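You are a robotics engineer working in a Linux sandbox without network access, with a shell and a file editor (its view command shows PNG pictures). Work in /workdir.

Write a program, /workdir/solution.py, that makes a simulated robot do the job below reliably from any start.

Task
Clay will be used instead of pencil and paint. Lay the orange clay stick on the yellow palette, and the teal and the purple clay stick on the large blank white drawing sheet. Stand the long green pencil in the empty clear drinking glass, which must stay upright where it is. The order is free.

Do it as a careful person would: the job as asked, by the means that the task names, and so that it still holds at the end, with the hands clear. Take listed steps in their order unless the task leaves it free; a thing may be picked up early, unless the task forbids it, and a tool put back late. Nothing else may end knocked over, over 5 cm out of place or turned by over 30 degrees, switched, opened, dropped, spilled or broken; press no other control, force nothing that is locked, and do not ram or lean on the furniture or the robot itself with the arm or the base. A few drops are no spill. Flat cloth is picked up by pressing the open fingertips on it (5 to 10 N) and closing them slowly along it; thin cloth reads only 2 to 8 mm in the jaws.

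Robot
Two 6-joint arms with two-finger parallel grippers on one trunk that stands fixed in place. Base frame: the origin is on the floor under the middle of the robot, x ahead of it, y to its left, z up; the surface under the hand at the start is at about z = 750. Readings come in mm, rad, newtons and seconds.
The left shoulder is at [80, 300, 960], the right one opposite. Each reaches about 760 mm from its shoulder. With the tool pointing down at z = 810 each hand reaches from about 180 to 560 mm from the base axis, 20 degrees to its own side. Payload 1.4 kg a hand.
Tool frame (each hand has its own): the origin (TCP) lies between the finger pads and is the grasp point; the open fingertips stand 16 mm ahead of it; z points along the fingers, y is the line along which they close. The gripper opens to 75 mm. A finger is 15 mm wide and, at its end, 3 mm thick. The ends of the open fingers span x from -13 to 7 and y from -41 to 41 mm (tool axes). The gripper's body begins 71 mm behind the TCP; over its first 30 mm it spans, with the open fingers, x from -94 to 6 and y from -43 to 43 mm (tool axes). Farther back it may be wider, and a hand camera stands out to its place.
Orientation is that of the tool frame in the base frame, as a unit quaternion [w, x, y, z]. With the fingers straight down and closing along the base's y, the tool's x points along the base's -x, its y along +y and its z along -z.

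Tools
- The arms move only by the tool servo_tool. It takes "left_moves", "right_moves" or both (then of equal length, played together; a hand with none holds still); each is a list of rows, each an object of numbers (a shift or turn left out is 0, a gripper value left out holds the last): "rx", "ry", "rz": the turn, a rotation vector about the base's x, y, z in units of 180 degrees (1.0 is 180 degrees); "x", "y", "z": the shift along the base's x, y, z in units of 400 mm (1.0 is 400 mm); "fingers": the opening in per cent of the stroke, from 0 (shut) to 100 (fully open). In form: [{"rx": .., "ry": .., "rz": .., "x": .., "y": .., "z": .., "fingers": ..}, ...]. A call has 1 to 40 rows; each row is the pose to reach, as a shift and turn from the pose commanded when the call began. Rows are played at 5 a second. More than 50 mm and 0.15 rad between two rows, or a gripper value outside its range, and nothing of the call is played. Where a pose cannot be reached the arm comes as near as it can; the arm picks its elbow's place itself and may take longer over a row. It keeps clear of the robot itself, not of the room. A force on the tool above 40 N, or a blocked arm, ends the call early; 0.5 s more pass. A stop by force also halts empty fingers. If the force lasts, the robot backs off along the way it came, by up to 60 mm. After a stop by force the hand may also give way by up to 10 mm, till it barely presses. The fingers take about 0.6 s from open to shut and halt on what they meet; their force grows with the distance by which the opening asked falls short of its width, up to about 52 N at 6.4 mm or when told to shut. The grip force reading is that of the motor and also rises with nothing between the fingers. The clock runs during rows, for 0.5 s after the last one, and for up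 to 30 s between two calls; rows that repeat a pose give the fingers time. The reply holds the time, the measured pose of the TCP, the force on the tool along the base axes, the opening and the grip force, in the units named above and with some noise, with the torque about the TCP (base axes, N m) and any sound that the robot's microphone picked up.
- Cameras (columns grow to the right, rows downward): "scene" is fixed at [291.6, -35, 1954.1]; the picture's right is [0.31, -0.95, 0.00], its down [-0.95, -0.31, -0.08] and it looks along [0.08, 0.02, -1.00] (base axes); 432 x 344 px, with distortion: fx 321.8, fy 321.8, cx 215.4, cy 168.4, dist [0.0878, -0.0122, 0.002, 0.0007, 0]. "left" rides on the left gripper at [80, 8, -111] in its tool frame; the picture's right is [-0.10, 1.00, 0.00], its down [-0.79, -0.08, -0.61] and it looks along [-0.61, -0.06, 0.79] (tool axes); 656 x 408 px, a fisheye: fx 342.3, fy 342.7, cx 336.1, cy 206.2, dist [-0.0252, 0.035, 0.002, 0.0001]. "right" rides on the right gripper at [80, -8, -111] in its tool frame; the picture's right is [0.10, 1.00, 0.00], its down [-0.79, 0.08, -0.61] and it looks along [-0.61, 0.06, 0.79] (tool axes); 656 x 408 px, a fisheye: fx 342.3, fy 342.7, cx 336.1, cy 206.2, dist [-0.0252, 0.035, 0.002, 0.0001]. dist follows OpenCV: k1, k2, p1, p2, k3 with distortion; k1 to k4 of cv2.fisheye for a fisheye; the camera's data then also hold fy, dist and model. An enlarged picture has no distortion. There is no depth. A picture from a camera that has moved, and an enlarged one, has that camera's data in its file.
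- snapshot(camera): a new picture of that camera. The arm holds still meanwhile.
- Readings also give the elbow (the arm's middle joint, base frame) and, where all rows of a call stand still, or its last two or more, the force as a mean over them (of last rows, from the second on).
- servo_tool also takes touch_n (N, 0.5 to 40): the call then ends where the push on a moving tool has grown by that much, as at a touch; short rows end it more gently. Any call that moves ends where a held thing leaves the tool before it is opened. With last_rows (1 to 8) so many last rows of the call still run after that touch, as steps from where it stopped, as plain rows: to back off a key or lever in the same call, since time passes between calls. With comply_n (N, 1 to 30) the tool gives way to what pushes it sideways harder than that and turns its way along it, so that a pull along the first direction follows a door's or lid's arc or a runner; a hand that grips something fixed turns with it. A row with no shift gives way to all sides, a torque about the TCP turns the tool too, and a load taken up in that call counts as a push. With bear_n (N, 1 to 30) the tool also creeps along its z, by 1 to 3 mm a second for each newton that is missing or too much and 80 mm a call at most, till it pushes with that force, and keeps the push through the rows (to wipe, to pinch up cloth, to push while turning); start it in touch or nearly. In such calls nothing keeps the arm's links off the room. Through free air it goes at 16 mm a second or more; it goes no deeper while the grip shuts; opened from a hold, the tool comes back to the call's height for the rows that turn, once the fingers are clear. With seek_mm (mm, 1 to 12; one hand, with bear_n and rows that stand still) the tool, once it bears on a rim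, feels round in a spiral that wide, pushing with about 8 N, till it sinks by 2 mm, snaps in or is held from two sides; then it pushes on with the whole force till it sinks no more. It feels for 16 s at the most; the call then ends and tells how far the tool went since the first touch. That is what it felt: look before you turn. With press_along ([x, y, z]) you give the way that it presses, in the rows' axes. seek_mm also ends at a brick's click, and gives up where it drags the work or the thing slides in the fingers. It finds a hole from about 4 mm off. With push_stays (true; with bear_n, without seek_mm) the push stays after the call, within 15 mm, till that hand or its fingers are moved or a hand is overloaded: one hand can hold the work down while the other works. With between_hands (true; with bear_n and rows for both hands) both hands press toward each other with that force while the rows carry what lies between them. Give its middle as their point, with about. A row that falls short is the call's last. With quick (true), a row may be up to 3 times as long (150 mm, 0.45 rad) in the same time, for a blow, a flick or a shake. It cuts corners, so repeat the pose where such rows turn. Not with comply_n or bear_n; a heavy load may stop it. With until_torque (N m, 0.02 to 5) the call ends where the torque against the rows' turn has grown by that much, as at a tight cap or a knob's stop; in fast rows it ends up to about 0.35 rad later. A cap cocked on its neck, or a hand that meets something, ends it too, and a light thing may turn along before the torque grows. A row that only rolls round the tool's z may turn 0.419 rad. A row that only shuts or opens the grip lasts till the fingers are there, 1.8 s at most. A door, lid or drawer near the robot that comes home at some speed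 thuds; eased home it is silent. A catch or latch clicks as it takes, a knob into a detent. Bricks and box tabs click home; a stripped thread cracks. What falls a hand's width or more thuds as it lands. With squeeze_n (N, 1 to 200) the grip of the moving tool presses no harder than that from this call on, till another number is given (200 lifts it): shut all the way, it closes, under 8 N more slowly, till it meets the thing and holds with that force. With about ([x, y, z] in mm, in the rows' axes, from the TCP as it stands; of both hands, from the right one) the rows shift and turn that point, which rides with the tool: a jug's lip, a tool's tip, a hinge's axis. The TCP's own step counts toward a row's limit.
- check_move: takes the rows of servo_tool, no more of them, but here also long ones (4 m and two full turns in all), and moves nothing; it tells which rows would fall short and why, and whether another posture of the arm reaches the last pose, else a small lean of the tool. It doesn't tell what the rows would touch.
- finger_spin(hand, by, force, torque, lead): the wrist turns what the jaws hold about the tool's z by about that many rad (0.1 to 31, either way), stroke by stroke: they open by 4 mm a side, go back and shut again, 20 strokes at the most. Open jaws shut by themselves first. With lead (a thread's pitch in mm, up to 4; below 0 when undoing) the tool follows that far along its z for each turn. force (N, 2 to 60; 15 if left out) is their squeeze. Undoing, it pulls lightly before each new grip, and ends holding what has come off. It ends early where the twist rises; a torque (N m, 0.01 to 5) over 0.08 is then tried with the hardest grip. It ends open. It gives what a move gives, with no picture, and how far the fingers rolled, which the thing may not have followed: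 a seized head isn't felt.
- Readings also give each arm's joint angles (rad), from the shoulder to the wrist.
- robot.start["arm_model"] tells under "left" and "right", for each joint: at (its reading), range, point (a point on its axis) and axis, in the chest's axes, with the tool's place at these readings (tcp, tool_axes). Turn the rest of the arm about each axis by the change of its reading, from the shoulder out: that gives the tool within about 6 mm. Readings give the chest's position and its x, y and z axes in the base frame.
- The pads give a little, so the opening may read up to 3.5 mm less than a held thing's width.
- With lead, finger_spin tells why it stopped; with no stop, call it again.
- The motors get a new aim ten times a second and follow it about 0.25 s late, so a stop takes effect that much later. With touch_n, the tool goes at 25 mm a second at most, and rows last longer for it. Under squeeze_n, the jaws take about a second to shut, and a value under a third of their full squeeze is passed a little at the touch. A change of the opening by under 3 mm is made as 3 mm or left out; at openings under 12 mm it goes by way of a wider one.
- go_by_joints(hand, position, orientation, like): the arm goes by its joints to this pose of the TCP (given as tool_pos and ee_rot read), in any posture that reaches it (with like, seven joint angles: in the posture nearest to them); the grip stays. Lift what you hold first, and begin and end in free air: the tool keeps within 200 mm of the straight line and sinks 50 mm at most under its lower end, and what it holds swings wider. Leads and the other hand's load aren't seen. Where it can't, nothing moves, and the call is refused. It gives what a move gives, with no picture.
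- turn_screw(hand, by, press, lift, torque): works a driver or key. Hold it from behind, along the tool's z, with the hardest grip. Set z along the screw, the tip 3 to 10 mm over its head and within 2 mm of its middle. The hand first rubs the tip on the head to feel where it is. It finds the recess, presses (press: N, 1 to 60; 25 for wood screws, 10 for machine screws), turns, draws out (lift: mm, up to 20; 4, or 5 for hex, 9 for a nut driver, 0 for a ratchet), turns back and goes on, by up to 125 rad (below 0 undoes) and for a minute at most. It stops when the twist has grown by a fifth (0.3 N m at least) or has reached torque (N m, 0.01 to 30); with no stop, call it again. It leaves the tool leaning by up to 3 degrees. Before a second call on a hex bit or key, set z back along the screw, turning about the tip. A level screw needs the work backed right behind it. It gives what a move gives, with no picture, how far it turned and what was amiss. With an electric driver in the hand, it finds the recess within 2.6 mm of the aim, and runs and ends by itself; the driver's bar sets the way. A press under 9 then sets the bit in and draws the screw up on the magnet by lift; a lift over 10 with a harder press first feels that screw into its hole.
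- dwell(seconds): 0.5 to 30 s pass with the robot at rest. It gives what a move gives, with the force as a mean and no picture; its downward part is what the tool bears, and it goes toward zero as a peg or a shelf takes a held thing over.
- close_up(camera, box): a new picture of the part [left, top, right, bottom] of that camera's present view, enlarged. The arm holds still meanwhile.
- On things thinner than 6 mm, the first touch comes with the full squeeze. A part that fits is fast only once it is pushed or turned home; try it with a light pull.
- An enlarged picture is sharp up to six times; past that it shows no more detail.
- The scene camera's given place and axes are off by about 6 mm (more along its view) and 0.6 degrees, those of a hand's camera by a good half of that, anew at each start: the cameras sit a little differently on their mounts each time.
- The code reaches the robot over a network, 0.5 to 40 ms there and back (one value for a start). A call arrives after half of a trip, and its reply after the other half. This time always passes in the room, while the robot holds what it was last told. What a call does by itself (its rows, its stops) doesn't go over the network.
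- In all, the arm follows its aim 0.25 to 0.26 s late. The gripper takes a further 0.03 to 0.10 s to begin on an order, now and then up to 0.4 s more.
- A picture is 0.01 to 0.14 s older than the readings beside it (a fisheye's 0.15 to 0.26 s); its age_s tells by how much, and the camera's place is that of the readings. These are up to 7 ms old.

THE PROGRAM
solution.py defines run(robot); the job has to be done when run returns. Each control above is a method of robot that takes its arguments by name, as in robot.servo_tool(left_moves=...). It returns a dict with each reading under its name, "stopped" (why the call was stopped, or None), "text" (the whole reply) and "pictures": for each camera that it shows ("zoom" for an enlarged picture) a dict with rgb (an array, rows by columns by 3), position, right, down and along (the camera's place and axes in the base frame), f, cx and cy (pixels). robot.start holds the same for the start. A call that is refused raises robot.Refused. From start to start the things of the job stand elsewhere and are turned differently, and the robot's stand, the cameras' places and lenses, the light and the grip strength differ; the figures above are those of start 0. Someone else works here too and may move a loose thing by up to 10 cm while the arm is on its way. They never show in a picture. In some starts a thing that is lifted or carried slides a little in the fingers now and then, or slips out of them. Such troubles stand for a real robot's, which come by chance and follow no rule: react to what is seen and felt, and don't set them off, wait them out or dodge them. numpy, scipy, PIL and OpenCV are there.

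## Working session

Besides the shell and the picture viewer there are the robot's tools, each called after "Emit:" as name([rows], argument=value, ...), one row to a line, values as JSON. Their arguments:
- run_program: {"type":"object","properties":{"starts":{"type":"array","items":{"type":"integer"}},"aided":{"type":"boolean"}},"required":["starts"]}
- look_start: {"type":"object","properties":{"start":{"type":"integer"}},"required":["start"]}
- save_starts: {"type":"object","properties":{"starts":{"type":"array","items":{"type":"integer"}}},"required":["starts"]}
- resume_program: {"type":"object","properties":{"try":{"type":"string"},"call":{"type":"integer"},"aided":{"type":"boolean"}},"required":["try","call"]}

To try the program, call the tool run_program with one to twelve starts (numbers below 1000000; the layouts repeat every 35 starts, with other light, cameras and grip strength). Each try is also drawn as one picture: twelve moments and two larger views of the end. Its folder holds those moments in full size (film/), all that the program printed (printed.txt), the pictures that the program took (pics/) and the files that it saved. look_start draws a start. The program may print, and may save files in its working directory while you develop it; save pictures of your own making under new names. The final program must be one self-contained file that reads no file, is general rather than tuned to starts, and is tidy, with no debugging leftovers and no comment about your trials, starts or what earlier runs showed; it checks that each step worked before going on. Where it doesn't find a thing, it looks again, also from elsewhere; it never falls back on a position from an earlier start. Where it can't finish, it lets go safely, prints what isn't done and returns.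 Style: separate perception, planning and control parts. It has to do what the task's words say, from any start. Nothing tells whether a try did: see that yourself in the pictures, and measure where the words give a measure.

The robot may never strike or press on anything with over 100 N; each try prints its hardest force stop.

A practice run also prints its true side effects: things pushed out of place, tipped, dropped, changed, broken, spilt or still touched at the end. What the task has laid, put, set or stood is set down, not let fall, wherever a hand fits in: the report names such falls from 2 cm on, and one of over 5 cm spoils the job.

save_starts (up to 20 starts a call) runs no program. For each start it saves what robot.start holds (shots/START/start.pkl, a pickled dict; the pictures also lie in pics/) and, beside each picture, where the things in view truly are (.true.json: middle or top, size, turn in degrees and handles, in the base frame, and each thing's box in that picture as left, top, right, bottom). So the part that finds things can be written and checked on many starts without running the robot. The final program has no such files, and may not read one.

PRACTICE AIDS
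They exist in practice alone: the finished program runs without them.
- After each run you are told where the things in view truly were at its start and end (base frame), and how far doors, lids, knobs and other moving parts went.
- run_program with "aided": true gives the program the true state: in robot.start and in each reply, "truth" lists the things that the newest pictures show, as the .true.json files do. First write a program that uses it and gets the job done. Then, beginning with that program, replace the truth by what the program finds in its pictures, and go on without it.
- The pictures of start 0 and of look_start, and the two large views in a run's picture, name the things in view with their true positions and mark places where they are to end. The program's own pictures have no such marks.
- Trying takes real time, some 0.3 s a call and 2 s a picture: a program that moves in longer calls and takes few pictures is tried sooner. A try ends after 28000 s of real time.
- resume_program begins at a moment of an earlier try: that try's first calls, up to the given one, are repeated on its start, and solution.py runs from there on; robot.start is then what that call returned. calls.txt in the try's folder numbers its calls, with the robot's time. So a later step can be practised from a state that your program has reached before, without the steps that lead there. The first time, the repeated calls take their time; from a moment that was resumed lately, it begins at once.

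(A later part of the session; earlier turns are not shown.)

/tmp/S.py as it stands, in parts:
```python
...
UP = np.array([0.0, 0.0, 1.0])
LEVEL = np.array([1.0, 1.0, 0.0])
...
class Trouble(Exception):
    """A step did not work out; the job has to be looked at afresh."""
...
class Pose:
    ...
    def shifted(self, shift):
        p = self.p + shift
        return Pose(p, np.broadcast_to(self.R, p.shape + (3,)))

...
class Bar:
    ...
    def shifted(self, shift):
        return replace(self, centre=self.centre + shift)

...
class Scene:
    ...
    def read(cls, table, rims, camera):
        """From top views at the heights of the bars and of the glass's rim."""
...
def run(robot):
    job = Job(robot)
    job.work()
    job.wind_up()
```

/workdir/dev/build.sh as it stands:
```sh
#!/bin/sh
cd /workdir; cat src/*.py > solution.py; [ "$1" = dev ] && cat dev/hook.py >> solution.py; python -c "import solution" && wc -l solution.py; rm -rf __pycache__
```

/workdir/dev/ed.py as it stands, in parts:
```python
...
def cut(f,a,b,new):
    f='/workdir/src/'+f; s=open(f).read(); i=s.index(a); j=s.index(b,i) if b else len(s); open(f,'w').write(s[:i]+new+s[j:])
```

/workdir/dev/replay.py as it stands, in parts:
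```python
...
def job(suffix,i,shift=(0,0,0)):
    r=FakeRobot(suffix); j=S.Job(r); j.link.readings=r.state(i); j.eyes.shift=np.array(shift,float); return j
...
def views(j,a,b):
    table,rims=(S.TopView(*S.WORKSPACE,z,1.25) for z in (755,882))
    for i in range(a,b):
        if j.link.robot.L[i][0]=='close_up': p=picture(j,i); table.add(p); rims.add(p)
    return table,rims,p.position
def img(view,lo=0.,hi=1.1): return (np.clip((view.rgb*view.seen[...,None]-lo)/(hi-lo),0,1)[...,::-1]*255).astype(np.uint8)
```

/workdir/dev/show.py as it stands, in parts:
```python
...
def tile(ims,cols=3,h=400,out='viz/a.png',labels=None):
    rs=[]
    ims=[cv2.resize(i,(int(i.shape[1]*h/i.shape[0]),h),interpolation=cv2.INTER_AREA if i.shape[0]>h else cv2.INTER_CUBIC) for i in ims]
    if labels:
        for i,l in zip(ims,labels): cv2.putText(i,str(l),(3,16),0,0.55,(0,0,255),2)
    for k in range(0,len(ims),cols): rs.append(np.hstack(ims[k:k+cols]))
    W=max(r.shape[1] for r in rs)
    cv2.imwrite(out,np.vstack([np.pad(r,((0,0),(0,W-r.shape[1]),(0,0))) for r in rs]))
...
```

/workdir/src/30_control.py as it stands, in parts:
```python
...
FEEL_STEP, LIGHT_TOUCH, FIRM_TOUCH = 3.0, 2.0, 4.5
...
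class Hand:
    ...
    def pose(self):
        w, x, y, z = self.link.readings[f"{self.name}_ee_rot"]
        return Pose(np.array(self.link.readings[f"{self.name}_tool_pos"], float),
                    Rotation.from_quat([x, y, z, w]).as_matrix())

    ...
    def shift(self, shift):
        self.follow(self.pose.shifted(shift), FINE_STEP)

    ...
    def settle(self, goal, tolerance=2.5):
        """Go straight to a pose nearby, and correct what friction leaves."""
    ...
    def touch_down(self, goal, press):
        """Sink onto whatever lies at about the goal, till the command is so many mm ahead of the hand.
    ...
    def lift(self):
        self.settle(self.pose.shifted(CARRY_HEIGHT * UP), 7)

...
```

```bash
cd /workdir && cat src/30_control.py src/40_task.py
```

```text
# ---------------------------------------------------------------- control

FREE_STEP, CARRY_STEP, FINE_STEP, TURN_STEP = 32.0, 20.0, 8.0, 0.1
FEEL_STEP, LIGHT_TOUCH, FIRM_TOUCH = 3.0, 2.0, 4.5
STICK_SQUEEZE, PENCIL_SQUEEZE = 5.0, 20.0


class Link:
    """The connection to the robot, with its newest readings."""

    def __init__(self, robot):
        self.robot, self.readings = robot, robot.start

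    def wait(self, seconds):
        self.readings = self.robot.dwell(seconds=seconds)

    def servo(self, **arguments):
        try:
            self.readings = self.robot.servo_tool(**arguments)
        except self.robot.Refused as refusal:
            raise Trouble(f"a move was refused: {refusal}") from refusal
        if self.readings["stopped"]:
            raise Trouble(f"a move was stopped: {self.readings['stopped']}")


def resampled(path, step):
    """The path in even steps that are short enough for rows, beginning with its first pose."""
    effort = np.maximum(norm(np.diff(path.p, axis=0)) / step, norm(path[1:].turn_from(path[:-1])) / TURN_STEP)
    along = np.r_[0, np.cumsum(effort + 1e-4)]
    marks = np.linspace(0, along[-1], int(np.ceil(along[-1])) + 1)
    return Pose(np.stack([np.interp(marks, along, values) for values in path.p.T], -1),
                Slerp(along, Rotation.from_matrix(path.R))(marks).as_matrix())


class Hand:
    """Moves one hand. The soft arm lags behind its commands, so every move is reckoned from the measured pose."""

    def __init__(self, link, name):
        self.link, self.name, self.arm = link, name, Arm(link.robot.start, name)
        self.load = None

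    @property
    def pose(self):
        w, x, y, z = self.link.readings[f"{self.name}_ee_rot"]
        return Pose(np.array(self.link.readings[f"{self.name}_tool_pos"], float),
                    Rotation.from_quat([x, y, z, w]).as_matrix())

    @property
    def gap(self):
        return self.link.readings[f"{self.name}_finger_gap"]

    @property
    def outline(self):
        return self.arm.hand_balls(self.gap, self.load)

    def balls(self, in_tool):
        return self.arm.balls(self.arm.posture(self.pose), in_tool)

    def holds(self, bar):
        return 2.5 < self.gap < max(bar.size[1:]) + 5

    def _play(self, rows, **options):
        self.link.servo(**{f"{self.name}_moves": rows}, **options)
        if self.load and not self.holds(self.load):
            raise Trouble("the load has left the fingers")

    def follow(self, path, step=None):
        poses = resampled(Pose.joined(self.pose, path), step or (CARRY_STEP if self.load else FREE_STEP))
        for first in range(0, len(poses.p) - 1, 40):
            part = poses[first + 1:first + 41]
            values = np.hstack([(part.p - poses.p[first]) / 400, part.turn_from(poses[first]) / np.pi])
            self._play([dict(zip(("x", "y", "z", "rx", "ry", "rz"), row)) for row in values.tolist()])

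    def shift(self, shift):
        self.follow(self.pose.shifted(shift), FINE_STEP)

    def travel(self, legs):
        for leg in legs:
            if norm(np.ptp(leg.p, axis=0)) > 3 or norm(leg[-1].turn_from(leg[0])) > 0.03:
                self.follow(leg)
        if legs and not self.is_at(legs[-1][-1], 35):
            raise Trouble("the hand did not arrive")

    def is_at(self, goal, tolerance):
        return norm(goal.p - self.pose.p) < tolerance and norm(goal.turn_from(self.pose)) < tolerance / 80

    def settle(self, goal, tolerance=2.5):
        """Go straight to a pose nearby, and correct what friction leaves."""
        for _ in range(4):
            if self.is_at(goal, tolerance):
                return
            self.follow(goal, FINE_STEP)
        if not self.is_at(goal, 12):
            raise Trouble("the hand does not get to its place")

    def touch_down(self, goal, press):
        """Sink onto whatever lies at about the goal, till the command is so many mm ahead of the hand.

        Returns how far above the goal the hand was stopped.
        """
        self.settle(goal.shifted(10 * UP), 3.5)
        pressed = 0.0
        while pressed < press + np.clip(self.pose.p[2] - goal.p[2] - 1, 0, 7):
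            before = self.pose.p
            if before[2] < goal.p[2] - 22:
                raise Trouble("nothing bears the hand")
            self.shift(-FEEL_STEP * UP + (0.0 if pressed else 0.5) * (goal.p - before) * LEVEL)
            sunk = before[2] - self.pose.p[2]
            pressed = pressed + FEEL_STEP - max(sunk, 0) if sunk < FEEL_STEP / 2 else 0.0
        height = self.pose.p[2] - goal.p[2]
        self.shift(pressed * UP)
        return height

    def lift(self):
        self.settle(self.pose.shifted(CARRY_HEIGHT * UP), 7)

    def rise_to(self, z):
        """Creep up till the hand is no lower than that."""
        for _ in range(4):
            if self.pose.p[2] < z:
                self.shift(2.0 * UP)

    def set_opening(self, opening):
        self.load = None
        self._play([{"fingers": 100 * min(opening / FULL_OPENING, 1.0)}])

    def grip(self, load):
        squeeze = PENCIL_SQUEEZE if load.size == PENCIL_SIZE else STICK_SQUEEZE
        for _ in range(4):
            before = self.gap
            self._play([{"fingers": 0.0}], squeeze_n=squeeze)
            if before - self.gap < 1.0:
                break
        if not self.holds(load):
            raise Trouble("the fingers did not get hold of it")
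        self.load = load


# ---------------------------------------------------------------- the job

NAMES = {"orange": "orange clay stick", "teal": "teal clay stick", "purple": "purple clay stick", "green": "pencil"}
MOST_ROUNDS = 18


class Job:
    """Looks, picks the next thing, brings it to its goal, and looks again, till all is seen to be done."""

    def __init__(self, robot):
        self.link = Link(robot)
        self.hands = {name: Hand(self.link, name) for name in HANDS}
        self.eyes = Eyes(robot, list(self.hands.values()))
        self.scene = Scene()
        self.pick = None
        self.sightings = {}
        self.fallen = set()
        self.attempts = Counter()

    def planner(self, hand):
        other, = (other for other in self.hands.values() if other is not hand)
        return Planner(hand.arm, other.balls(HAND_HULL), self.eyes.overview.position, self.scene)

    def travel(self, hand, goal):
        legs = self.planner(hand).route(hand.pose, goal, hand.outline, 4.0 if hand.load else 0.0)
        if not legs:
            raise Trouble("there is no clear way")
        hand.travel(legs)

    # Looking

    def stand_clear(self, points):
        """Park the arms where they hide few of the points."""
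        for hand in self.hands.values():
            hand.travel(self.planner(hand).way_to_park(hand.pose, points, hand.outline))

    def survey(self):
        """Look at the places of the things, and at the whole table if that does not show them all."""
        table, rims = (TopView(*WORKSPACE, z, 1.25) for z in (TABLE_Z + STICK_SIZE[2] / 2, TABLE_Z + GLASS_HEIGHT))
        everywhere = self.eyes.workspace()
        known = everywhere[self.scene.covers(everywhere)]
        for wanted in (known, everywhere) if len(known) > 3 else (everywhere,):
            for _ in range(3):
                wanted = wanted[~table.sees(wanted)]
                if len(wanted) < 3:
                    break
                self.stand_clear(wanted)
                for picture in self.eyes.close_ups(wanted):
                    table.add(picture)
                    rims.add(picture)
                if table.sees(wanted).sum() < 3:
                    break
            scene = Scene.read(table, rims, self.eyes.overview.position)
            if scene.complete or self.holder():
                break
        self.scene = scene.filled_in(self.scene, self.sightings)

    def search_by_hand(self, colour):
        """Look over the table with the hands' cameras for a bar that the scene camera does not show."""
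        for hand in self.hands.values():
            hand.set_opening(FULL_OPENING)
            lookouts = self.planner(hand).lookouts()
            for index in range(len(lookouts.p)):
                self.travel(hand, lookouts[index])
                ahead = (hand.pose.p - 130 * hand.pose.R[:, 0]) * LEVEL + (TABLE_Z + STICK_SIZE[2] / 2) * UP
                bar = find_bar(TopView.around(ahead, 260, 1.25, self.eyes.from_hand(hand)), colour)
                if bar:
                    self.sightings[colour] = bar
                    return
        raise Trouble(f"the {NAMES[colour]} is not to be seen")

    def sight(self, hand, pick, search=False):
        """The pick, moved to where the hand's camera shows its bar."""
        picture, size = self.eyes.from_hand(hand), pick.bar.size
        bar = replace(pick.bar, centre=pick.bar.centre * LEVEL + (pick.surface + size[2] / 2) * UP)
        if search:
            found = find_bar(TopView.around(bar.centre, 150, 0.8, picture), pick.colour, 0.2) or bar
            bar = replace(found.facing(bar.axis), size=size)
        bar = fit_outline(picture, pick.colour, bar, pick.grip.slide)
        if not bar:
            self.sightings.pop(pick.colour, None)
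            raise Trouble(f"the {NAMES[pick.colour]} is not where it was")
        return replace(pick, bar=bar, surface=bar.centre[2] - size[2] / 2)

    def check_glass(self):
        """Make sure, as far as the arms leave it in view, that the glass is still where the plans have it."""
        glass = self.scene.glass
        view = TopView.around(glass.rim, 150, 1.0, self.eyes.close_up(glass.rim, 4))
        found = find_glass(view)
        if norm(found.foot - glass.foot) > 12 if found else view.sees(glass.rim_points()).mean() > 0.9:
            raise Trouble("the glass is not where it was")

    def recalibrate(self, shift):
        self.eyes.shift = self.eyes.shift + shift * LEVEL
        self.scene = self.scene.shifted(shift * LEVEL)

    # Picking

    def undone(self):
        return [colour for colour in GOALS if colour in self.fallen or not self.scene.is_done(colour)]

    def holder(self):
        return next((hand for hand in self.hands.values() if hand.load), None)

    def handicap(self, pick):
        """The pencil comes late, as it makes the glass a bigger obstacle, and so does what has failed again and again."""
        tries = [sum(count for kind, count in self.attempts.items() if kind[:n] == pick.kind[:n]) for n in (1, 2, 3)]
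        return 8.0 * (pick.colour == "green") + np.maximum(np.array(tries) - [2, 2, 1], 0) @ [2.0, 2.0, 3.0]

    def choose(self):
        best = None
        for colour, hand in product(self.undone(), self.hands.values()):
            if colour in self.scene.bars and self.scene.has_goal(colour):
                best = self.planner(hand).best_pick(colour, self.handicap, best.cost if best else np.inf) or best
        return best

    def approach(self, hand, pick):
        """Hover over the bar and see it from there. A great difference may be a move or the scene camera's error."""
        hand.set_opening(pick.opening + 20)
        self.travel(hand, hover(pick.pose, HIGH_HOVER))
        seen = self.sight(hand, pick, search=True)
        shift = (seen.pose.p - pick.pose.p) * LEVEL
        tolerance = np.clip(pick.clearance - 12, 10, 16 if self.eyes.shift.any() else 30)
        if norm(shift) < tolerance and seen.bar.axis @ pick.bar.axis > np.cos(0.2):
            self.check_glass()
            return seen
        self.sightings[pick.colour] = seen.bar
        self.stand_clear(pick.bar.points())
        again = find_bar(TopView.around(pick.bar.centre, 200, 1.25, self.eyes.close_up(pick.bar.centre, 2.5)), pick.colour)
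        if again and norm(again.centre - pick.bar.centre) < 4 and norm(shift) < 45:
            self.recalibrate(shift)
        raise Trouble(f"the {NAMES[pick.colour]} lies elsewhere than expected")

    def fetch(self, planned):
        hand = self.hands[planned.hand]
        self.attempts[planned.kind] += 1
        pick = self.approach(hand, planned)
        hand.set_opening(pick.opening)
        for _ in range(4):
            hand.settle(hover(pick.pose, LOW_HOVER), 4)
            aimed, pick = pick, self.sight(hand, pick)
            if norm(pick.pose.p - aimed.pose.p) > 28:
                raise Trouble(f"the {NAMES[pick.colour]} has moved")
            felt = pick.surface + hand.touch_down(pick.pose, FIRM_TOUCH)
            pick = self.sight(hand, replace(pick, surface=felt))
            if pick.is_met_at(hand.pose):
                break
        else:
            raise Trouble(f"the fingers do not get round the {NAMES[pick.colour]}")
        self.recalibrate(pick.pose.p - planned.pose.p)
        self.pick = replace(pick.taken_at(hand.pose), surface=felt)
        if pick.colour != "green":
            hand.rise_to(self.pick.pose.p[2] + 1)
        self.sightings.pop(pick.colour, None)
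        hand.grip(self.pick.grip.load(pick.bar.size))
        hand.lift()

    # Putting down

    def set_down(self, hand, pose):
        hand.touch_down(pose, LIGHT_TOUCH)
        hand.set_opening(hand.gap + 18)
        hand.lift()

    def lay_stick(self, hand):
        goal = GOALS[self.pick.colour]
        spot = self.planner(hand).spot(self.pick, self.scene.areas[goal])
        if not spot:
            raise Trouble(f"no spot on the {goal} is within reach")
        self.travel(hand, spot.pose.shifted((CARRY_HEIGHT - 8) * UP))
        stick = hand.load.in_base(spot.pose)
        view = TopView.around(stick.centre, 70, 1.0, self.eyes.from_hand(hand))
        if not is_free(view, stick, self.pick.colour):
            raise Trouble(f"the spot on the {goal} has changed")
        self.check_glass()
        self.set_down(hand, spot.pose)

    def measure_pencil(self, hand):
        """Correct the held pencil's direction and the glass's place by one picture that shows both."""
        glass, pencil = self.scene.glass, hand.load.in_base(hand.pose)
        picture = self.eyes.close_up(glass.rim, 5)
        view = TopView.around(glass.rim, 110, 0.8, picture)
        found = find_glass(view, 0.45)
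        if norm(found.foot - glass.foot) > 10 if found else view.sees(glass.rim_points()).mean() > 0.5:
            raise Trouble("the glass is not where it was")
        end = find_pencil_end(picture, pencil)
        if end is None:
            raise Trouble("the pencil's low end is not to be seen")
        held_at = pencil.at(-abs(self.pick.grip.slide))
        axis = unit(end - held_at)
        hand.load = Bar(held_at + axis * abs(self.pick.grip.slide), axis, pencil.size).in_tool(hand.pose)
        self.scene = replace(self.scene, glass=found or glass)

    def stand_pencil(self, hand):
        plan = self.planner(hand).insertion(hand.load)
        if not plan:
            raise Trouble("the pencil can't be brought over the glass")
        self.check_glass()
        self.travel(hand, plan.look.above(hand.load, self.scene.glass).shifted(15 * UP))
        for _ in range(5):
            hand.settle(plan.look.above(hand.load, self.scene.glass), 4)
            self.measure_pencil(hand)
            if norm((hand.load.in_base(hand.pose).at(PENCIL_SIZE[0] / 2) - self.scene.glass.rim) * LEVEL) < 7:
                break
        else:
            raise Trouble("the pencil does not come to rest over the glass")
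        above, seated = plan.lower.above(hand.load, self.scene.glass), plan.lower.seated(hand.load, self.scene.glass)
        hand.settle(above, 4)
        try:
            for share in (0.35, 0.7):
                hand.settle(above.shifted(share * (seated.p - above.p)), 5)
            if hand.touch_down(seated, LIGHT_TOUCH) > 25:
                raise Trouble("the pencil does not reach the bottom of the glass")
        except Trouble:
            self.drop_lost_load(hand)
            hand.follow(above, FINE_STEP)
            raise
        hand.set_opening(PENCIL_RELEASE)
        self.scene = replace(self.scene, pencil_stands=True)
        hand.follow(withdrawn(hand.pose), FINE_STEP)

    # The whole

    def drop_lost_load(self, hand):
        if hand.load and not hand.holds(hand.load):
            hand.load = None
            if self.pick.colour != "green":
                self.fallen.add(self.pick.colour)

    def recover(self):
        """After trouble, find out what the fingers still hold, and bring the hands off the table."""
        if self.holder():
            self.link.wait(1.5)
        for hand in self.hands.values():
            self.drop_lost_load(hand)
            if hand.pose.p[2] < TABLE_Z + CARRY_HEIGHT:
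                if not hand.load:
                    hand.set_opening(hand.gap + 12)
                hand.lift()

    def advance(self):
        """Bring one thing to its goal."""
        if not self.holder():
            pick = self.choose()
            missing = [colour for colour in self.undone() if colour not in self.scene.bars]
            if missing and (not pick or pick.colour == "green"):
                return self.search_by_hand(missing[0])
            if not pick:
                raise Trouble("no grip is within reach")
            self.fetch(pick)
        (self.stand_pencil if self.pick.colour == "green" else self.lay_stick)(self.holder())
        self.fallen.discard(self.pick.colour)

    def work(self):
        for hand in self.hands.values():
            hand.follow(hand.pose.shifted(max(PARK_HEIGHT - hand.pose.p[2], 0) * UP))
        for _ in range(MOST_ROUNDS):
            try:
                self.recover()
                self.survey()
                if not self.holder() and not self.undone():
                    return
                self.advance()
            except Trouble as trouble:
                print(f"Looking again, as {trouble}.")

    def wind_up(self):
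        """Put back what is still held, take the hands away, and tell what is not done."""
        try:
            self.recover()
            hand = self.holder()
            if hand:
                self.travel(hand, self.pick.pose.shifted(CARRY_HEIGHT * UP))
                self.set_down(hand, self.pick.pose)
            self.stand_clear(self.scene.landmarks())
        except Trouble as trouble:
            print(f"Could not clear away, as {trouble}.")
        for colour in self.undone():
            print(f"Not done: the {NAMES[colour]} has not been seen at the {GOALS[colour]}.")


def run(robot):
    job = Job(robot)
    job.work()
    job.wind_up()
```

```bash
cd /workdir && cat dev/hook.py dev/replay.py dev/tr.py dev/pics.py dev/ed.py dev/data.py; ls runs
```

```text
# ---- dev hook (not in the final file)
import pickle as _pk, time as _tm, functools as _ft, traceback as _tb
_T=[]; _LOG=[]; _D=[0]
def _f(v):
    if isinstance(v,Pose):
        if v.p.ndim>1: return f"path->{_f(v[-1])}"
        z=v.R[:,2]; return f"P{np.round(v.p,1).tolist()}tilt{np.degrees(np.arccos(np.clip(-z[2],-1,1))):.0f}"
    if isinstance(v,Pick): g=v.grip; return f"Pick({v.colour},{v.hand},cost{v.cost:.1f},c{v.clearance:.0f},{_f(v.bar)},s{g.slide:.0f} p{np.degrees(g.pitch):.0f} r{np.degrees(g.roll):.0f} y{np.degrees(g.yaw):.0f} m{g.margin:.0f} surf{v.surface:.1f})"
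    if isinstance(v,Bar): return f"Bar{np.round(v.centre,1).tolist()}{np.round(v.axis,2).tolist()}"
    if isinstance(v,Vessel): return f"V{np.round(v.foot[:2],1).tolist()}"
    if isinstance(v,Hand): return v.name
    if isinstance(v,Goal): return f"Goal({v.cost:.1f},{_f(v.pose)})"
    if isinstance(v,Insertion): return f"Ins({v.cost:.1f} look{np.degrees(v.look.azimuth):.0f}{np.round(np.degrees(v.look.lean[:2]))} low{np.degrees(v.lower.azimuth):.0f}{np.round(np.degrees(v.lower.lean[:2]))})"
    if isinstance(v,Scene): return ' '.join([f"{k[:2]}{np.round(b.centre[:2]).tolist()}" for k,b in v.bars.items()]+[f"{k[:2]}{np.round(a.middle[:2]).tolist()}" for k,a in v.areas.items()]+[_f(v.glass),*map(_f,v.jugs),f"stands={v.pencil_stands}"])
    if isinstance(v,np.ndarray): return str(np.round(v,1).tolist()) if v.size<7 else f"arr{v.shape}"
    if isinstance(v,(float,np.floating)): return f"{v:.1f}"
    if v is None or isinstance(v,(str,int,bool,np.bool_)): return str(v)
    return type(v).__name__
def _say(s): _T.append(f"{len(_LOG):3} "+' '*_D[0]+s)
def _wrap(fn,name,after=None,skip=1):
    @_ft.wraps(fn)
    def w(*a,**k):
        _say(f"{name}({', '.join(map(_f,a[skip:]))})"); _D[0]+=1; n=len(_T)
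        try: r=fn(*a,**k)
        except Trouble as e: _say(f"!! {e}"); raise
        finally: _D[0]-=1
        s=(_f(r) if r is not None else '')+(' '+after(*a) if after else '')
        if len(_T)==n: _T[-1]+=' = '+s
        elif s: _say(f" = {s}")
        return r
    return w
for _c,_ns in ((Job,'travel stand_clear search_by_hand sight check_glass recalibrate choose fetch set_down lay_stick stand_pencil wind_up nudge'),(Hand,'settle touch_down rise_to'),(Planner,'')):
    for _n in _ns.split():
        if hasattr(_c,_n): setattr(_c,_n,_wrap(getattr(_c,_n),_n))
Job.survey=_wrap(Job.survey,'survey',lambda j:_f(j.scene))
Job.measure_pencil=_wrap(Job.measure_pencil,'measure',lambda j,h:f"{_f(h.load)} low {_f(h.load.in_base(h.pose).at(93.5))} {_f(j.scene.glass)}")
Hand.grip=_wrap(Hand.grip,'grip',lambda h,l:f"gap {h.gap} F {h.link.readings[h.name+'_gripper_force']}")
Hand.set_opening=_wrap(Hand.set_opening,'open',lambda h,l:f"gap {h.gap}")
Hand.follow=_wrap(Hand.follow,'.',lambda h,p,*a:f"err{_f(h.pose.p-np.reshape(p.p,(-1,3))[-1])} at z{h.pose.p[2]} F{h.link.readings[h.name+'_wrist_force']} gap {h.gap}")
find_pencil_end=_wrap(find_pencil_end,'find_end')
class _Proxy:
    def __init__(s,r): s._r=r; s.start=r.start; s.Refused=r.Refused
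    def __getattr__(s,n):
        def call(**k):
            r=getattr(s._r,n)(**k); c={a:b for a,b in r.items() if a!='pictures'}
            c['pictures']={a:{x:y for x,y in p.items() if x!='rgb'} for a,p in (r.get('pictures') or {}).items()}
            _LOG.append((n,k,c)); return r
        return call
_run=run
def run(robot):
    t=_tm.time()
    try: _run(_Proxy(robot))
    except Exception: _T.append(_tb.format_exc()); print(_T[-1][-700:])
    finally:
        open('trace.txt','w').write('\n'.join(_T)); _pk.dump(_LOG,open('log.pkl','wb')); print(f"calls {len(_LOG)} real {_tm.time()-t:.0f}s")
"""rebuild survey views from a run's log"""
import sys; sys.path[:0]=['/workdir','/workdir/dev']
import numpy as np,cv2,pickle
import solution as S
from pics import run
class FakeRobot:
    Refused=RuntimeError
    def __init__(s,suffix):
        s.L,s.pic,s.state=run(suffix); n=int(suffix.split('start')[1]); s.start=pickle.load(open(f'/workdir/shots/{n%35}/start.pkl','rb'))
def job(suffix,i,shift=(0,0,0)):
    r=FakeRobot(suffix); j=S.Job(r); j.link.readings=r.state(i); j.eyes.shift=np.array(shift,float); return j
def picture(j,i):
    r=j.link.robot; j.link.readings=r.state(i)
    if r.L[i][0]=='snapshot':
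        r.snapshot=lambda **k:{'pictures':{k['camera']:r.pic(i)}}; return j.eyes.from_hand(j.hands[r.L[i][1]['camera']])
    r.close_up=lambda **k:{'pictures':{'zoom':r.pic(i)}}
    return j.eyes._without_arms(j.eyes._enlarge(np.array([100,100]),2.5),14)
def views(j,a,b):
    table,rims=(S.TopView(*S.WORKSPACE,z,1.25) for z in (755,882))
    for i in range(a,b):
        if j.link.robot.L[i][0]=='close_up': p=picture(j,i); table.add(p); rims.add(p)
    return table,rims,p.position
def img(view,lo=0.,hi=1.1): return (np.clip((view.rgb*view.seen[...,None]-lo)/(hi-lo),0,1)[...,::-1]*255).astype(np.uint8)
import sys,re,glob
d=sorted(glob.glob('runs/*'+sys.argv[1]))[-1]; a,b=(int(sys.argv[2]),int(sys.argv[3])) if len(sys.argv)>3 else (0,9999); dots=len(sys.argv)>4
for l in open(d+'/trace.txt'):
    l=l.rstrip()
    m=re.match(r'\s*(\d+) ',l)
    if m and not a<=int(m[1])<=b: continue
    if not dots and re.match(r'\s*\d+ +(\.\(|settle|open|rise|check_glass\(\) = $|stand_clear|fetch|set_down)',l): continue
    l=re.sub(r'sight\(\w+, Pick\(.*?surf([\d.]+)\)\) = Pick\(.*?(Bar.*?\].*?\]).*',r'sight@\1 = \2',l)
    print(l.replace(', ',',')[:200])
"""pictures of a run by call index (as in trace.txt)"""
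import glob,pickle,cv2,numpy as np,sys
def run(suffix):
    d=sorted(glob.glob('/workdir/runs/*'+suffix))[-1]; L=pickle.load(open(d+'/log.pkl','rb'))
    fs=[f for f in sorted(glob.glob(d+'/pics/*.png'),key=lambda f:int(f.split('/')[-1].split('_')[0])) if not f.split('/')[-1].startswith('000')]
    idx=[i for i,l in enumerate(L) if l[2]['pictures']]; assert len(idx)==len(fs),(len(idx),len(fs))
    def pic(i):
        p=dict(list(L[i][2]['pictures'].values())[0]); p['rgb']=cv2.imread(fs[idx.index(i)])[...,::-1].copy(); return p
    def state(i): return next(l[2] for l in L[i::-1] if l[0]=='servo_tool')
    return L,pic,state
if __name__=='__main__':
    from show import tile
    ims=[];lab=[]
    for a in sys.argv[3:]:
        s,ii=a.split(':'); L,pic,_=run(s)
        for i in ii.split(','): ims.append(pic(int(i))['rgb'][...,::-1].copy()); lab.append(f'{s[-7:]}:{i}')
    tile(ims,int(sys.argv[1]),int(sys.argv[2]),labels=lab)
def sub(f,*pairs):
    f='/workdir/src/'+f; s=open(f).read()
    for a,b in pairs:
        assert a in s,a
        s=s.replace(a,b)
    open(f,'w').write(s)
def cut(f,a,b,new):
    f='/workdir/src/'+f; s=open(f).read(); i=s.index(a); j=s.index(b,i) if b else len(s); open(f,'w').write(s[:i]+new+s[j:])
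import pickle,json,glob,numpy as np
def truth(s):
    T={}; sticks=[]
    for a in json.load(open(f'shots/{s%35}/pics/000_scene.true.json'))['things']:
        if a['name']=='clay stick': sticks.append(a)
        else: T[a['name']]=a
    for n,a in zip(('orange','teal','purple'),sticks): T[n]=a
    return T
def logs(pat='runs/005_start*'):
    for d in sorted(glob.glob(pat),key=lambda d:int(d.split('start')[1])):
        yield int(d.split('start')[1]),pickle.load(open(d+'/log.pkl','rb'))
003_start7
004_start0
005_start1
005_start10
005_start12
005_start18
005_start2
005_start22
005_start24
005_start29
005_start31
005_start34
005_start5
005_start7
006_start3
007_start0
007_start10
007_start21
007_start22
007_start34
008_start35
008_start37
008_start45
008_start56
008_start57
008_start69
009_start13
009_start3
009_start34
009_start57
```

```bash
cd /workdir && cat dev/t_sheet.py dev/t_scene.py dev/fake.py dev/t_plan.py dev/show.py; ls dev
```

```text
import sys,glob,re; sys.path[:0]=['/workdir/dev']
from replay import *
from data import truth
from multiprocessing import Pool
def scores(view,among,true):
    grid=S.Grid(view.grid.corner*S.LEVEL+750*S.UP,2*view.step)
    slope,marked=cv2.blur(view.slope,(3,3))[::2,::2],(view.seen&~S.blank_mask(view.rgb))[::2,::2]
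    pts=grid.point(np.moveaxis(np.indices(marked.shape),0,-1)); d=S.norm((pts-true)*S.LEVEL); al=S.norm((pts-among)*S.LEVEL)<380
    o=[]
    for allowed in (al&(d<50),al&(d>70)):
        o.append(max(S.sheet_scores(slope,marked,allowed,a,grid.step)[0].max() for a in np.radians(np.arange(0,180,1.5))))
    return o
def one(d):
    n=int(d.split('start')[1]); suf=d.split('/')[-1]; tr=open(d+'/trace.txt').read()
    m=re.search(r'(\d+) survey\(\)(?:.|\n)*?\n *(\d+)  =  (or|te|pu|gr)',tr)
    if not m: return ''
    j=job(suf,int(m[2])); t,r,cam=views(j,int(m[1]),int(m[2])); T=truth(n%35)
    among=np.mean([T[k]['centre'] for k in ('orange','teal','purple','pencil','water glass')],0)
    return '%s %.2f/%.2f'%(suf,*scores(t,among,np.array(T['drawing sheet']['centre'])))
if __name__=='__main__':
    print('  '.join(Pool(4).map(one,sorted(sum([glob.glob(f'/workdir/runs/{p}*') for p in sys.argv[1:]],[])))))
import sys,time; sys.path.insert(0,'dev')
from data import *; from show import tile; import lib,cv2
S=lib.load([("    return best[1]","    SC.append(round(float(best[0]),2))\n    return best[1]")]); S.SC=[]
from kin import pose
for s,L in logs():
    T=truth(s); start=L[0][1]; A={h:S.Arm(start,h) for h in S.HANDS}; t0=time.time()
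    lo,hi=(100,-600),(860,760)
    V=S.TopView(lo,hi,755,1.25); Rm=S.TopView(lo,hi,882,1.25)
    for t,r,st in L:
        if t=='tile':
            p=S.Picture(r['pictures']['zoom'])
            for h,a in A.items():
                c,rad=a.balls(a.posture(S.Pose(*pose(st,h))),a.hand_balls(75)); p.hide_balls(c,rad+14)
            p.hidden|=p.outline(np.array(list(S.product((-70,175),(-420,420),(825,893))),float))
            V.add(p); Rm.add(p)
    t1=time.time(); S.SC.clear(); o=[]
    sc=S.Scene.read(V,Rm,p.position)
    for n,k in (('orange','orange'),('teal','teal'),('purple','purple'),('green','pencil')):
        b=sc.bars.get(n); o.append(f"{n[:2]}{np.round(b.centre-T[k]['centre'])[:2]}{b.size[1]:.0f}" if b else n[:2]+' -')
    for n,f in(('paint palette','palette'),('drawing sheet','sheet')):
        a=sc.areas.get(f); o.append(f"{n[:2]}{np.round(a.middle-T[n]['centre'])[:2]}" if a else n[:2]+' -')
    g=sc.glass; o.append(f"gl{np.round(g.foot-T['water glass']['centre'])[:2]}" if g else 'gl -')
    print(s,' '.join(o),len(sc.jugs),sc.pencil_stands,S.SC,np.round(np.diff([t0,t1,time.time()]),1))
"""Scene from the truth (offline)."""
import numpy as np,pickle,cv2
from data import truth
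def bar_of(S,a):
    if 'corners' in a:
        c=np.array(a['corners']); d=max((c[1]-c[0],c[3]-c[0]),key=np.linalg.norm); return S.Bar(np.array(a['centre']),S.unit(d*S.LEVEL),S.STICK_SIZE)
    return S.Bar(np.array(a['centre']),S.heading(np.radians(a['yaw'])),S.PENCIL_SIZE)
def scene(S,T):
    grid=S.Grid(np.array([100.,-600,750]),2.5); P=grid.point(np.moveaxis(np.indices((304,544)),0,-1))
    bars={c:bar_of(S,T[k]) for c,k in (('orange','orange'),('teal','teal'),('purple','purple'),('green','pencil'))}
    sh=bar_of(S,T['drawing sheet']); sh=S.replace(sh,size=S.SHEET_SIZE)
    pal=92-S.norm((P-T['paint palette']['centre'])[...,:2])
    ph=S.Bar(np.array(T['mobile phone']['centre']),S.heading(np.radians(T['mobile phone']['yaw'])),(153,71))
    g=S.Vessel(np.array(T['water glass']['centre'])*S.LEVEL+750*S.UP,31.,132.,.04)
    jugs=[S.Vessel(np.array(T['water jug']['centre'])*S.LEVEL+750*S.UP,90.,130.)] if 'water jug' in T else []
    return S.Scene(bars,{'palette':S.Area(S.Grid(np.array([100.,-600,762]),2.5),pal-5),'sheet':S.Area(grid,-sh.distance(P))},g,jugs,S.Area(grid,np.maximum(pal,-ph.distance(P))),False)
def setup(S,s):
    st=pickle.load(open(f'shots/{s%35}/start.pkl','rb')); A={h:S.Arm(st,h) for h in S.HANDS}
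    return st,A,np.array(st['pictures']['scene']['position'])
def planners(S,A,cam,sc):
    out={}
    for h,o in (('left','right'),('right','left')):
        a=A[o]; p=S.Pose(a.base+[180,0,985],S.TOOL_DOWN)
        out[h]=S.Planner(A[h],a.balls(a.posture(p),S.HAND_HULL),cam,sc)
    return out
import sys,time; sys.path.insert(0,'dev')
import lib,fake,numpy as np
from data import truth
S=lib.load()
for s in eval(sys.argv[1]):
    st,A,cam=fake.setup(S,s); sc=fake.scene(S,truth(s)); P=fake.planners(S,A,cam,sc); o=[]; t0=time.time()
    for c in S.GOALS:
        best=None
        for h in S.HANDS:
            best=P[h].best_pick(c,lambda p:0,best.cost if best else np.inf) or best
        if best: g=best.grip; o.append(f"{c[:2]}:{best.hand[0]} {best.cost:4.1f} c{best.clearance:2.0f} p{np.degrees(g.pitch):.0f} r{np.degrees(g.roll):.0f} s{g.slide:.0f} y{np.degrees(g.yaw):.0f} m{g.margin:.0f}".ljust(37))
        else: o.append((c[:2]+' NONE').ljust(37))
    print(f'{s:2}',''.join(o),round(time.time()-t0,1))
import sys, cv2, numpy as np
def tile(ims,cols=3,h=400,out='viz/a.png',labels=None):
    rs=[]
    ims=[cv2.resize(i,(int(i.shape[1]*h/i.shape[0]),h),interpolation=cv2.INTER_AREA if i.shape[0]>h else cv2.INTER_CUBIC) for i in ims]
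    if labels:
        for i,l in zip(ims,labels): cv2.putText(i,str(l),(3,16),0,0.55,(0,0,255),2)
    for k in range(0,len(ims),cols): rs.append(np.hstack(ims[k:k+cols]))
    W=max(r.shape[1] for r in rs)
    cv2.imwrite(out,np.vstack([np.pad(r,((0,0),(0,W-r.shape[1]),(0,0))) for r in rs]))
if __name__=='__main__':
    cols=int(sys.argv[1]); h=int(sys.argv[2]); fs=sys.argv[3:]
    tile([cv2.imread(f) for f in fs],cols,h,labels=[f.split('/')[-1][:-4] for f in fs])
build.sh
cam.py
col.py
data.py
e2.py
e3.py
ed.py
exp.py
fake.py
grid.py
hook.py
kin.py
lib.py
list.py
mont.py
pics.py
plate.py
replay.py
sat.py
show.py
t_fit.py
t_plan.py
t_scene.py
t_sheet.py
t_tight.py
t_touch.py
tr.py
```

```bash
cd /workdir && python - <<'E'
import sys; sys.path.insert(0,'dev')
from ed import *
cut('30_control.py','    def touch_down(','    def lift(','''    def touch_down(self, goal, press):
        """Sink onto whatever lies at about the goal, till the command is so many mm ahead of the hand.

        Friction also halts the hand, and shows as a force; so a halt counts later if it is early or the force is low.
        Returns how far above the goal the hand was stopped.
        """
        self.settle(goal.shifted(10 * UP), 3.5)
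        pressed = 0.0
        while True:
            before, force = self.pose.p, self.link.readings[f"{self.name}_wrist_force"][2]
            height = before[2] - goal.p[2]
            if pressed >= (press if force > 9 else press + np.clip(height - 1, 0, 7) if force > 2.5 else 18):
                break
            if height < -32:
                raise Trouble("nothing bears the hand")
            self.shift(-FEEL_STEP * UP + (0.0 if pressed else 0.5) * (goal.p - before) * LEVEL)
            sunk = before[2] - self.pose.p[2]
            pressed = pressed + FEEL_STEP - max(sunk, 0) if sunk < FEEL_STEP / 2 else 0.0
        self.shift(pressed * UP)
        return height

''')
E
dev/build.sh dev; python dev/t_sheet.py 008 009
```

```text
1649 solution.py
008_start35 0.11/0.20  008_start37 0.55/0.24  008_start45 0.53/0.23  008_start56 0.46/0.27  008_start57 0.06/0.12  008_start69 0.29/0.19  009_start13 0.65/0.25  009_start3 0.45/0.25  009_start34 0.41/0.21  009_start57 0.06/0.12
```

```bash
cd /workdir && python - <<'E'
import sys; sys.path[:0]=['dev']
from replay import *
from show import tile
import re
ims=[]
for suf in ('008_start35','009_start57','008_start37'):
    tr=open(f'runs/{suf}/trace.txt').read()
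    m=re.search(r'(\d+) survey\(\)(?:.|\n)*?\n *(\d+)  =  (or|te|pu|gr)',tr)
    j=job(suf,int(m[2])); t,r,cam=views(j,int(m[1]),int(m[2]))
    ims.append(np.ascontiguousarray(img(t,0.6,1.1)[::-1,::-1]))
tile(ims,2,400,labels=['35','57','37'])
E
ls runs/009_start57 runs/009_start57/pics; head -c 1500 runs/009_start57/trace.txt
```

```text
runs/009_start57:
calls.txt
film
film.png
log.pkl
pics
printed.txt
solution.py
trace.txt

runs/009_start57/pics:
000_left.json
000_left.png
000_right.json
000_right.png
000_scene.json
000_scene.png
006_zoom.json
006_zoom.png
007_zoom.json
007_zoom.png
008_zoom.json
008_zoom.png
009_zoom.json
009_zoom.png
010_zoom.json
010_zoom.png
011_zoom.json
011_zoom.png
014_zoom.json
014_zoom.png
015_zoom.json
015_zoom.png
016_zoom.json
016_zoom.png
017_zoom.json
017_zoom.png
  0 .(P[393.9, 300.4, 985.0]tilt1) =  err[-0.2, -0.6, -6.3] at z978.7 F[0.0, 0.7, -2.3] gap 75.1
  1 .(P[399.4, -298.0, 985.0]tilt1) =  err[-1.4, 0.3, -4.4] at z980.6 F[-2.6, -0.7, -1.9] gap 75.1
  2 survey()
  2  stand_clear(arr(747, 3))
  2   .(path->P[152.0, 111.2, 985.0]tilt0) =  err[-2.7, 3.6, 5.3] at z990.3 F[-0.1, 3.9, -1.3] gap 75.1
  3   .(path->P[209.9, -300.1, 985.0]tilt0) =  err[2.2, -0.4, 2.5] at z987.5 F[3.4, -1.2, 1.8] gap 75.1
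 10  stand_clear(arr(9, 3))
 10   .(path->P[200.4, -144.0, 985.0]tilt0) =  err[-2.1, -1.5, 1.1] at z986.1 F[-2.8, -2.6, -2.5] gap 75.1
 12  =  or[473.0, 214.0] te[390.0, 455.0] pu[157.0, 584.0] gr[467.0, 252.0] pa[363.0, -8.0] V[533.8, 356.2] V[684.6, 137.2] stands=False
 12 stand_clear(arr(5, 3)) = 
 15 open(75.0) =  gap 75.1
 16 travel(left, P[233.9, 106.7, 1080.0]tilt5)
 16  !! there is no clear way
 16 travel(left, P[309.8, 228.2, 1080.0]tilt5)
 16  !! there is no clear way
 16 travel(left, P[309.8, 371.6, 1080.0]tilt5)
 16  !! there is no clear way
 16 travel(left, P[233.9, 493.1, 1080.0]tilt5)
 16  !! there is no clear way
 16 travel(left, P[319.7, 149.9, 1000.0]tilt5)
 16  !! there is no clear way
```

View /workdir/viz/a.png

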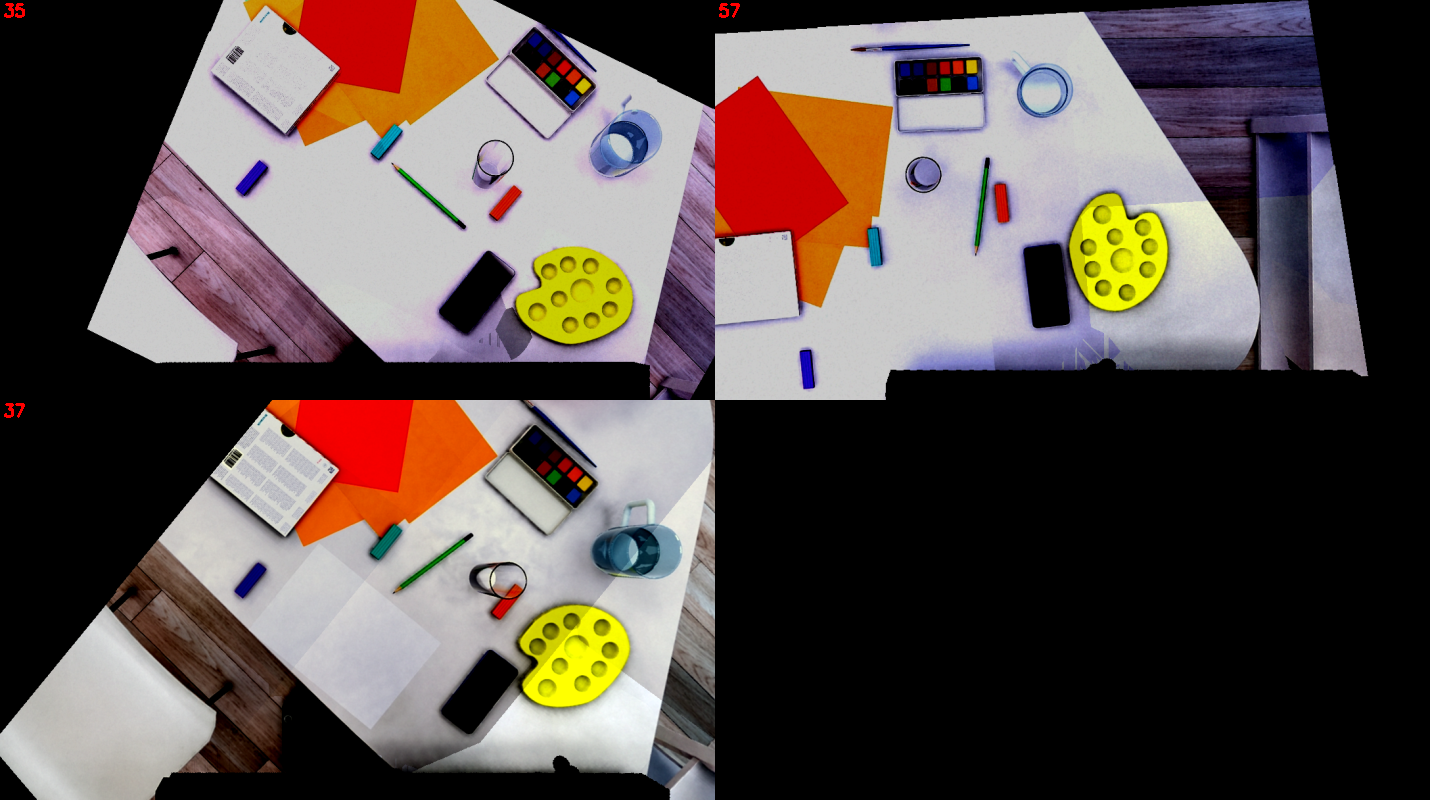

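```bash
cd /workdir && python - <<'E'
import sys; sys.path[:0]=['dev']
from replay import *
from show import tile
ims=[];lab=[]
def enh(rgb):
    rgb=rgb.astype(np.float32); w=np.median(rgb[rgb.min(2)>=np.percentile(rgb.min(2),75)],0)
    return (np.clip((rgb/w-0.7)/0.35,0,1)[...,::-1]*255).astype(np.uint8).copy(),w
for suf in ('008_start35','008_start57'):
    for h in ('left','right'):
        i,w=enh(cv2.imread(f'runs/{suf}/pics/000_{h}.png')[...,::-1]); ims.append(i); lab.append(f'{suf[-2:]} {h} {w}')
L,pic,st=run('008_start35'); sn=[i for i,l in enumerate(L) if l[0]=='snapshot']; print(sn)
for i in sn[::2][:8]:
    a,w=enh(pic(i)['rgb']); ims.append(a); lab.append(f'35:{i} {w}')
tile(ims,3,280,labels=lab)
E
```

```text
[24, 28, 36, 44, 66, 70, 79, 89, 111, 115, 124, 134, 155, 167, 172, 180, 187, 209, 213, 222, 239, 244, 254]
```

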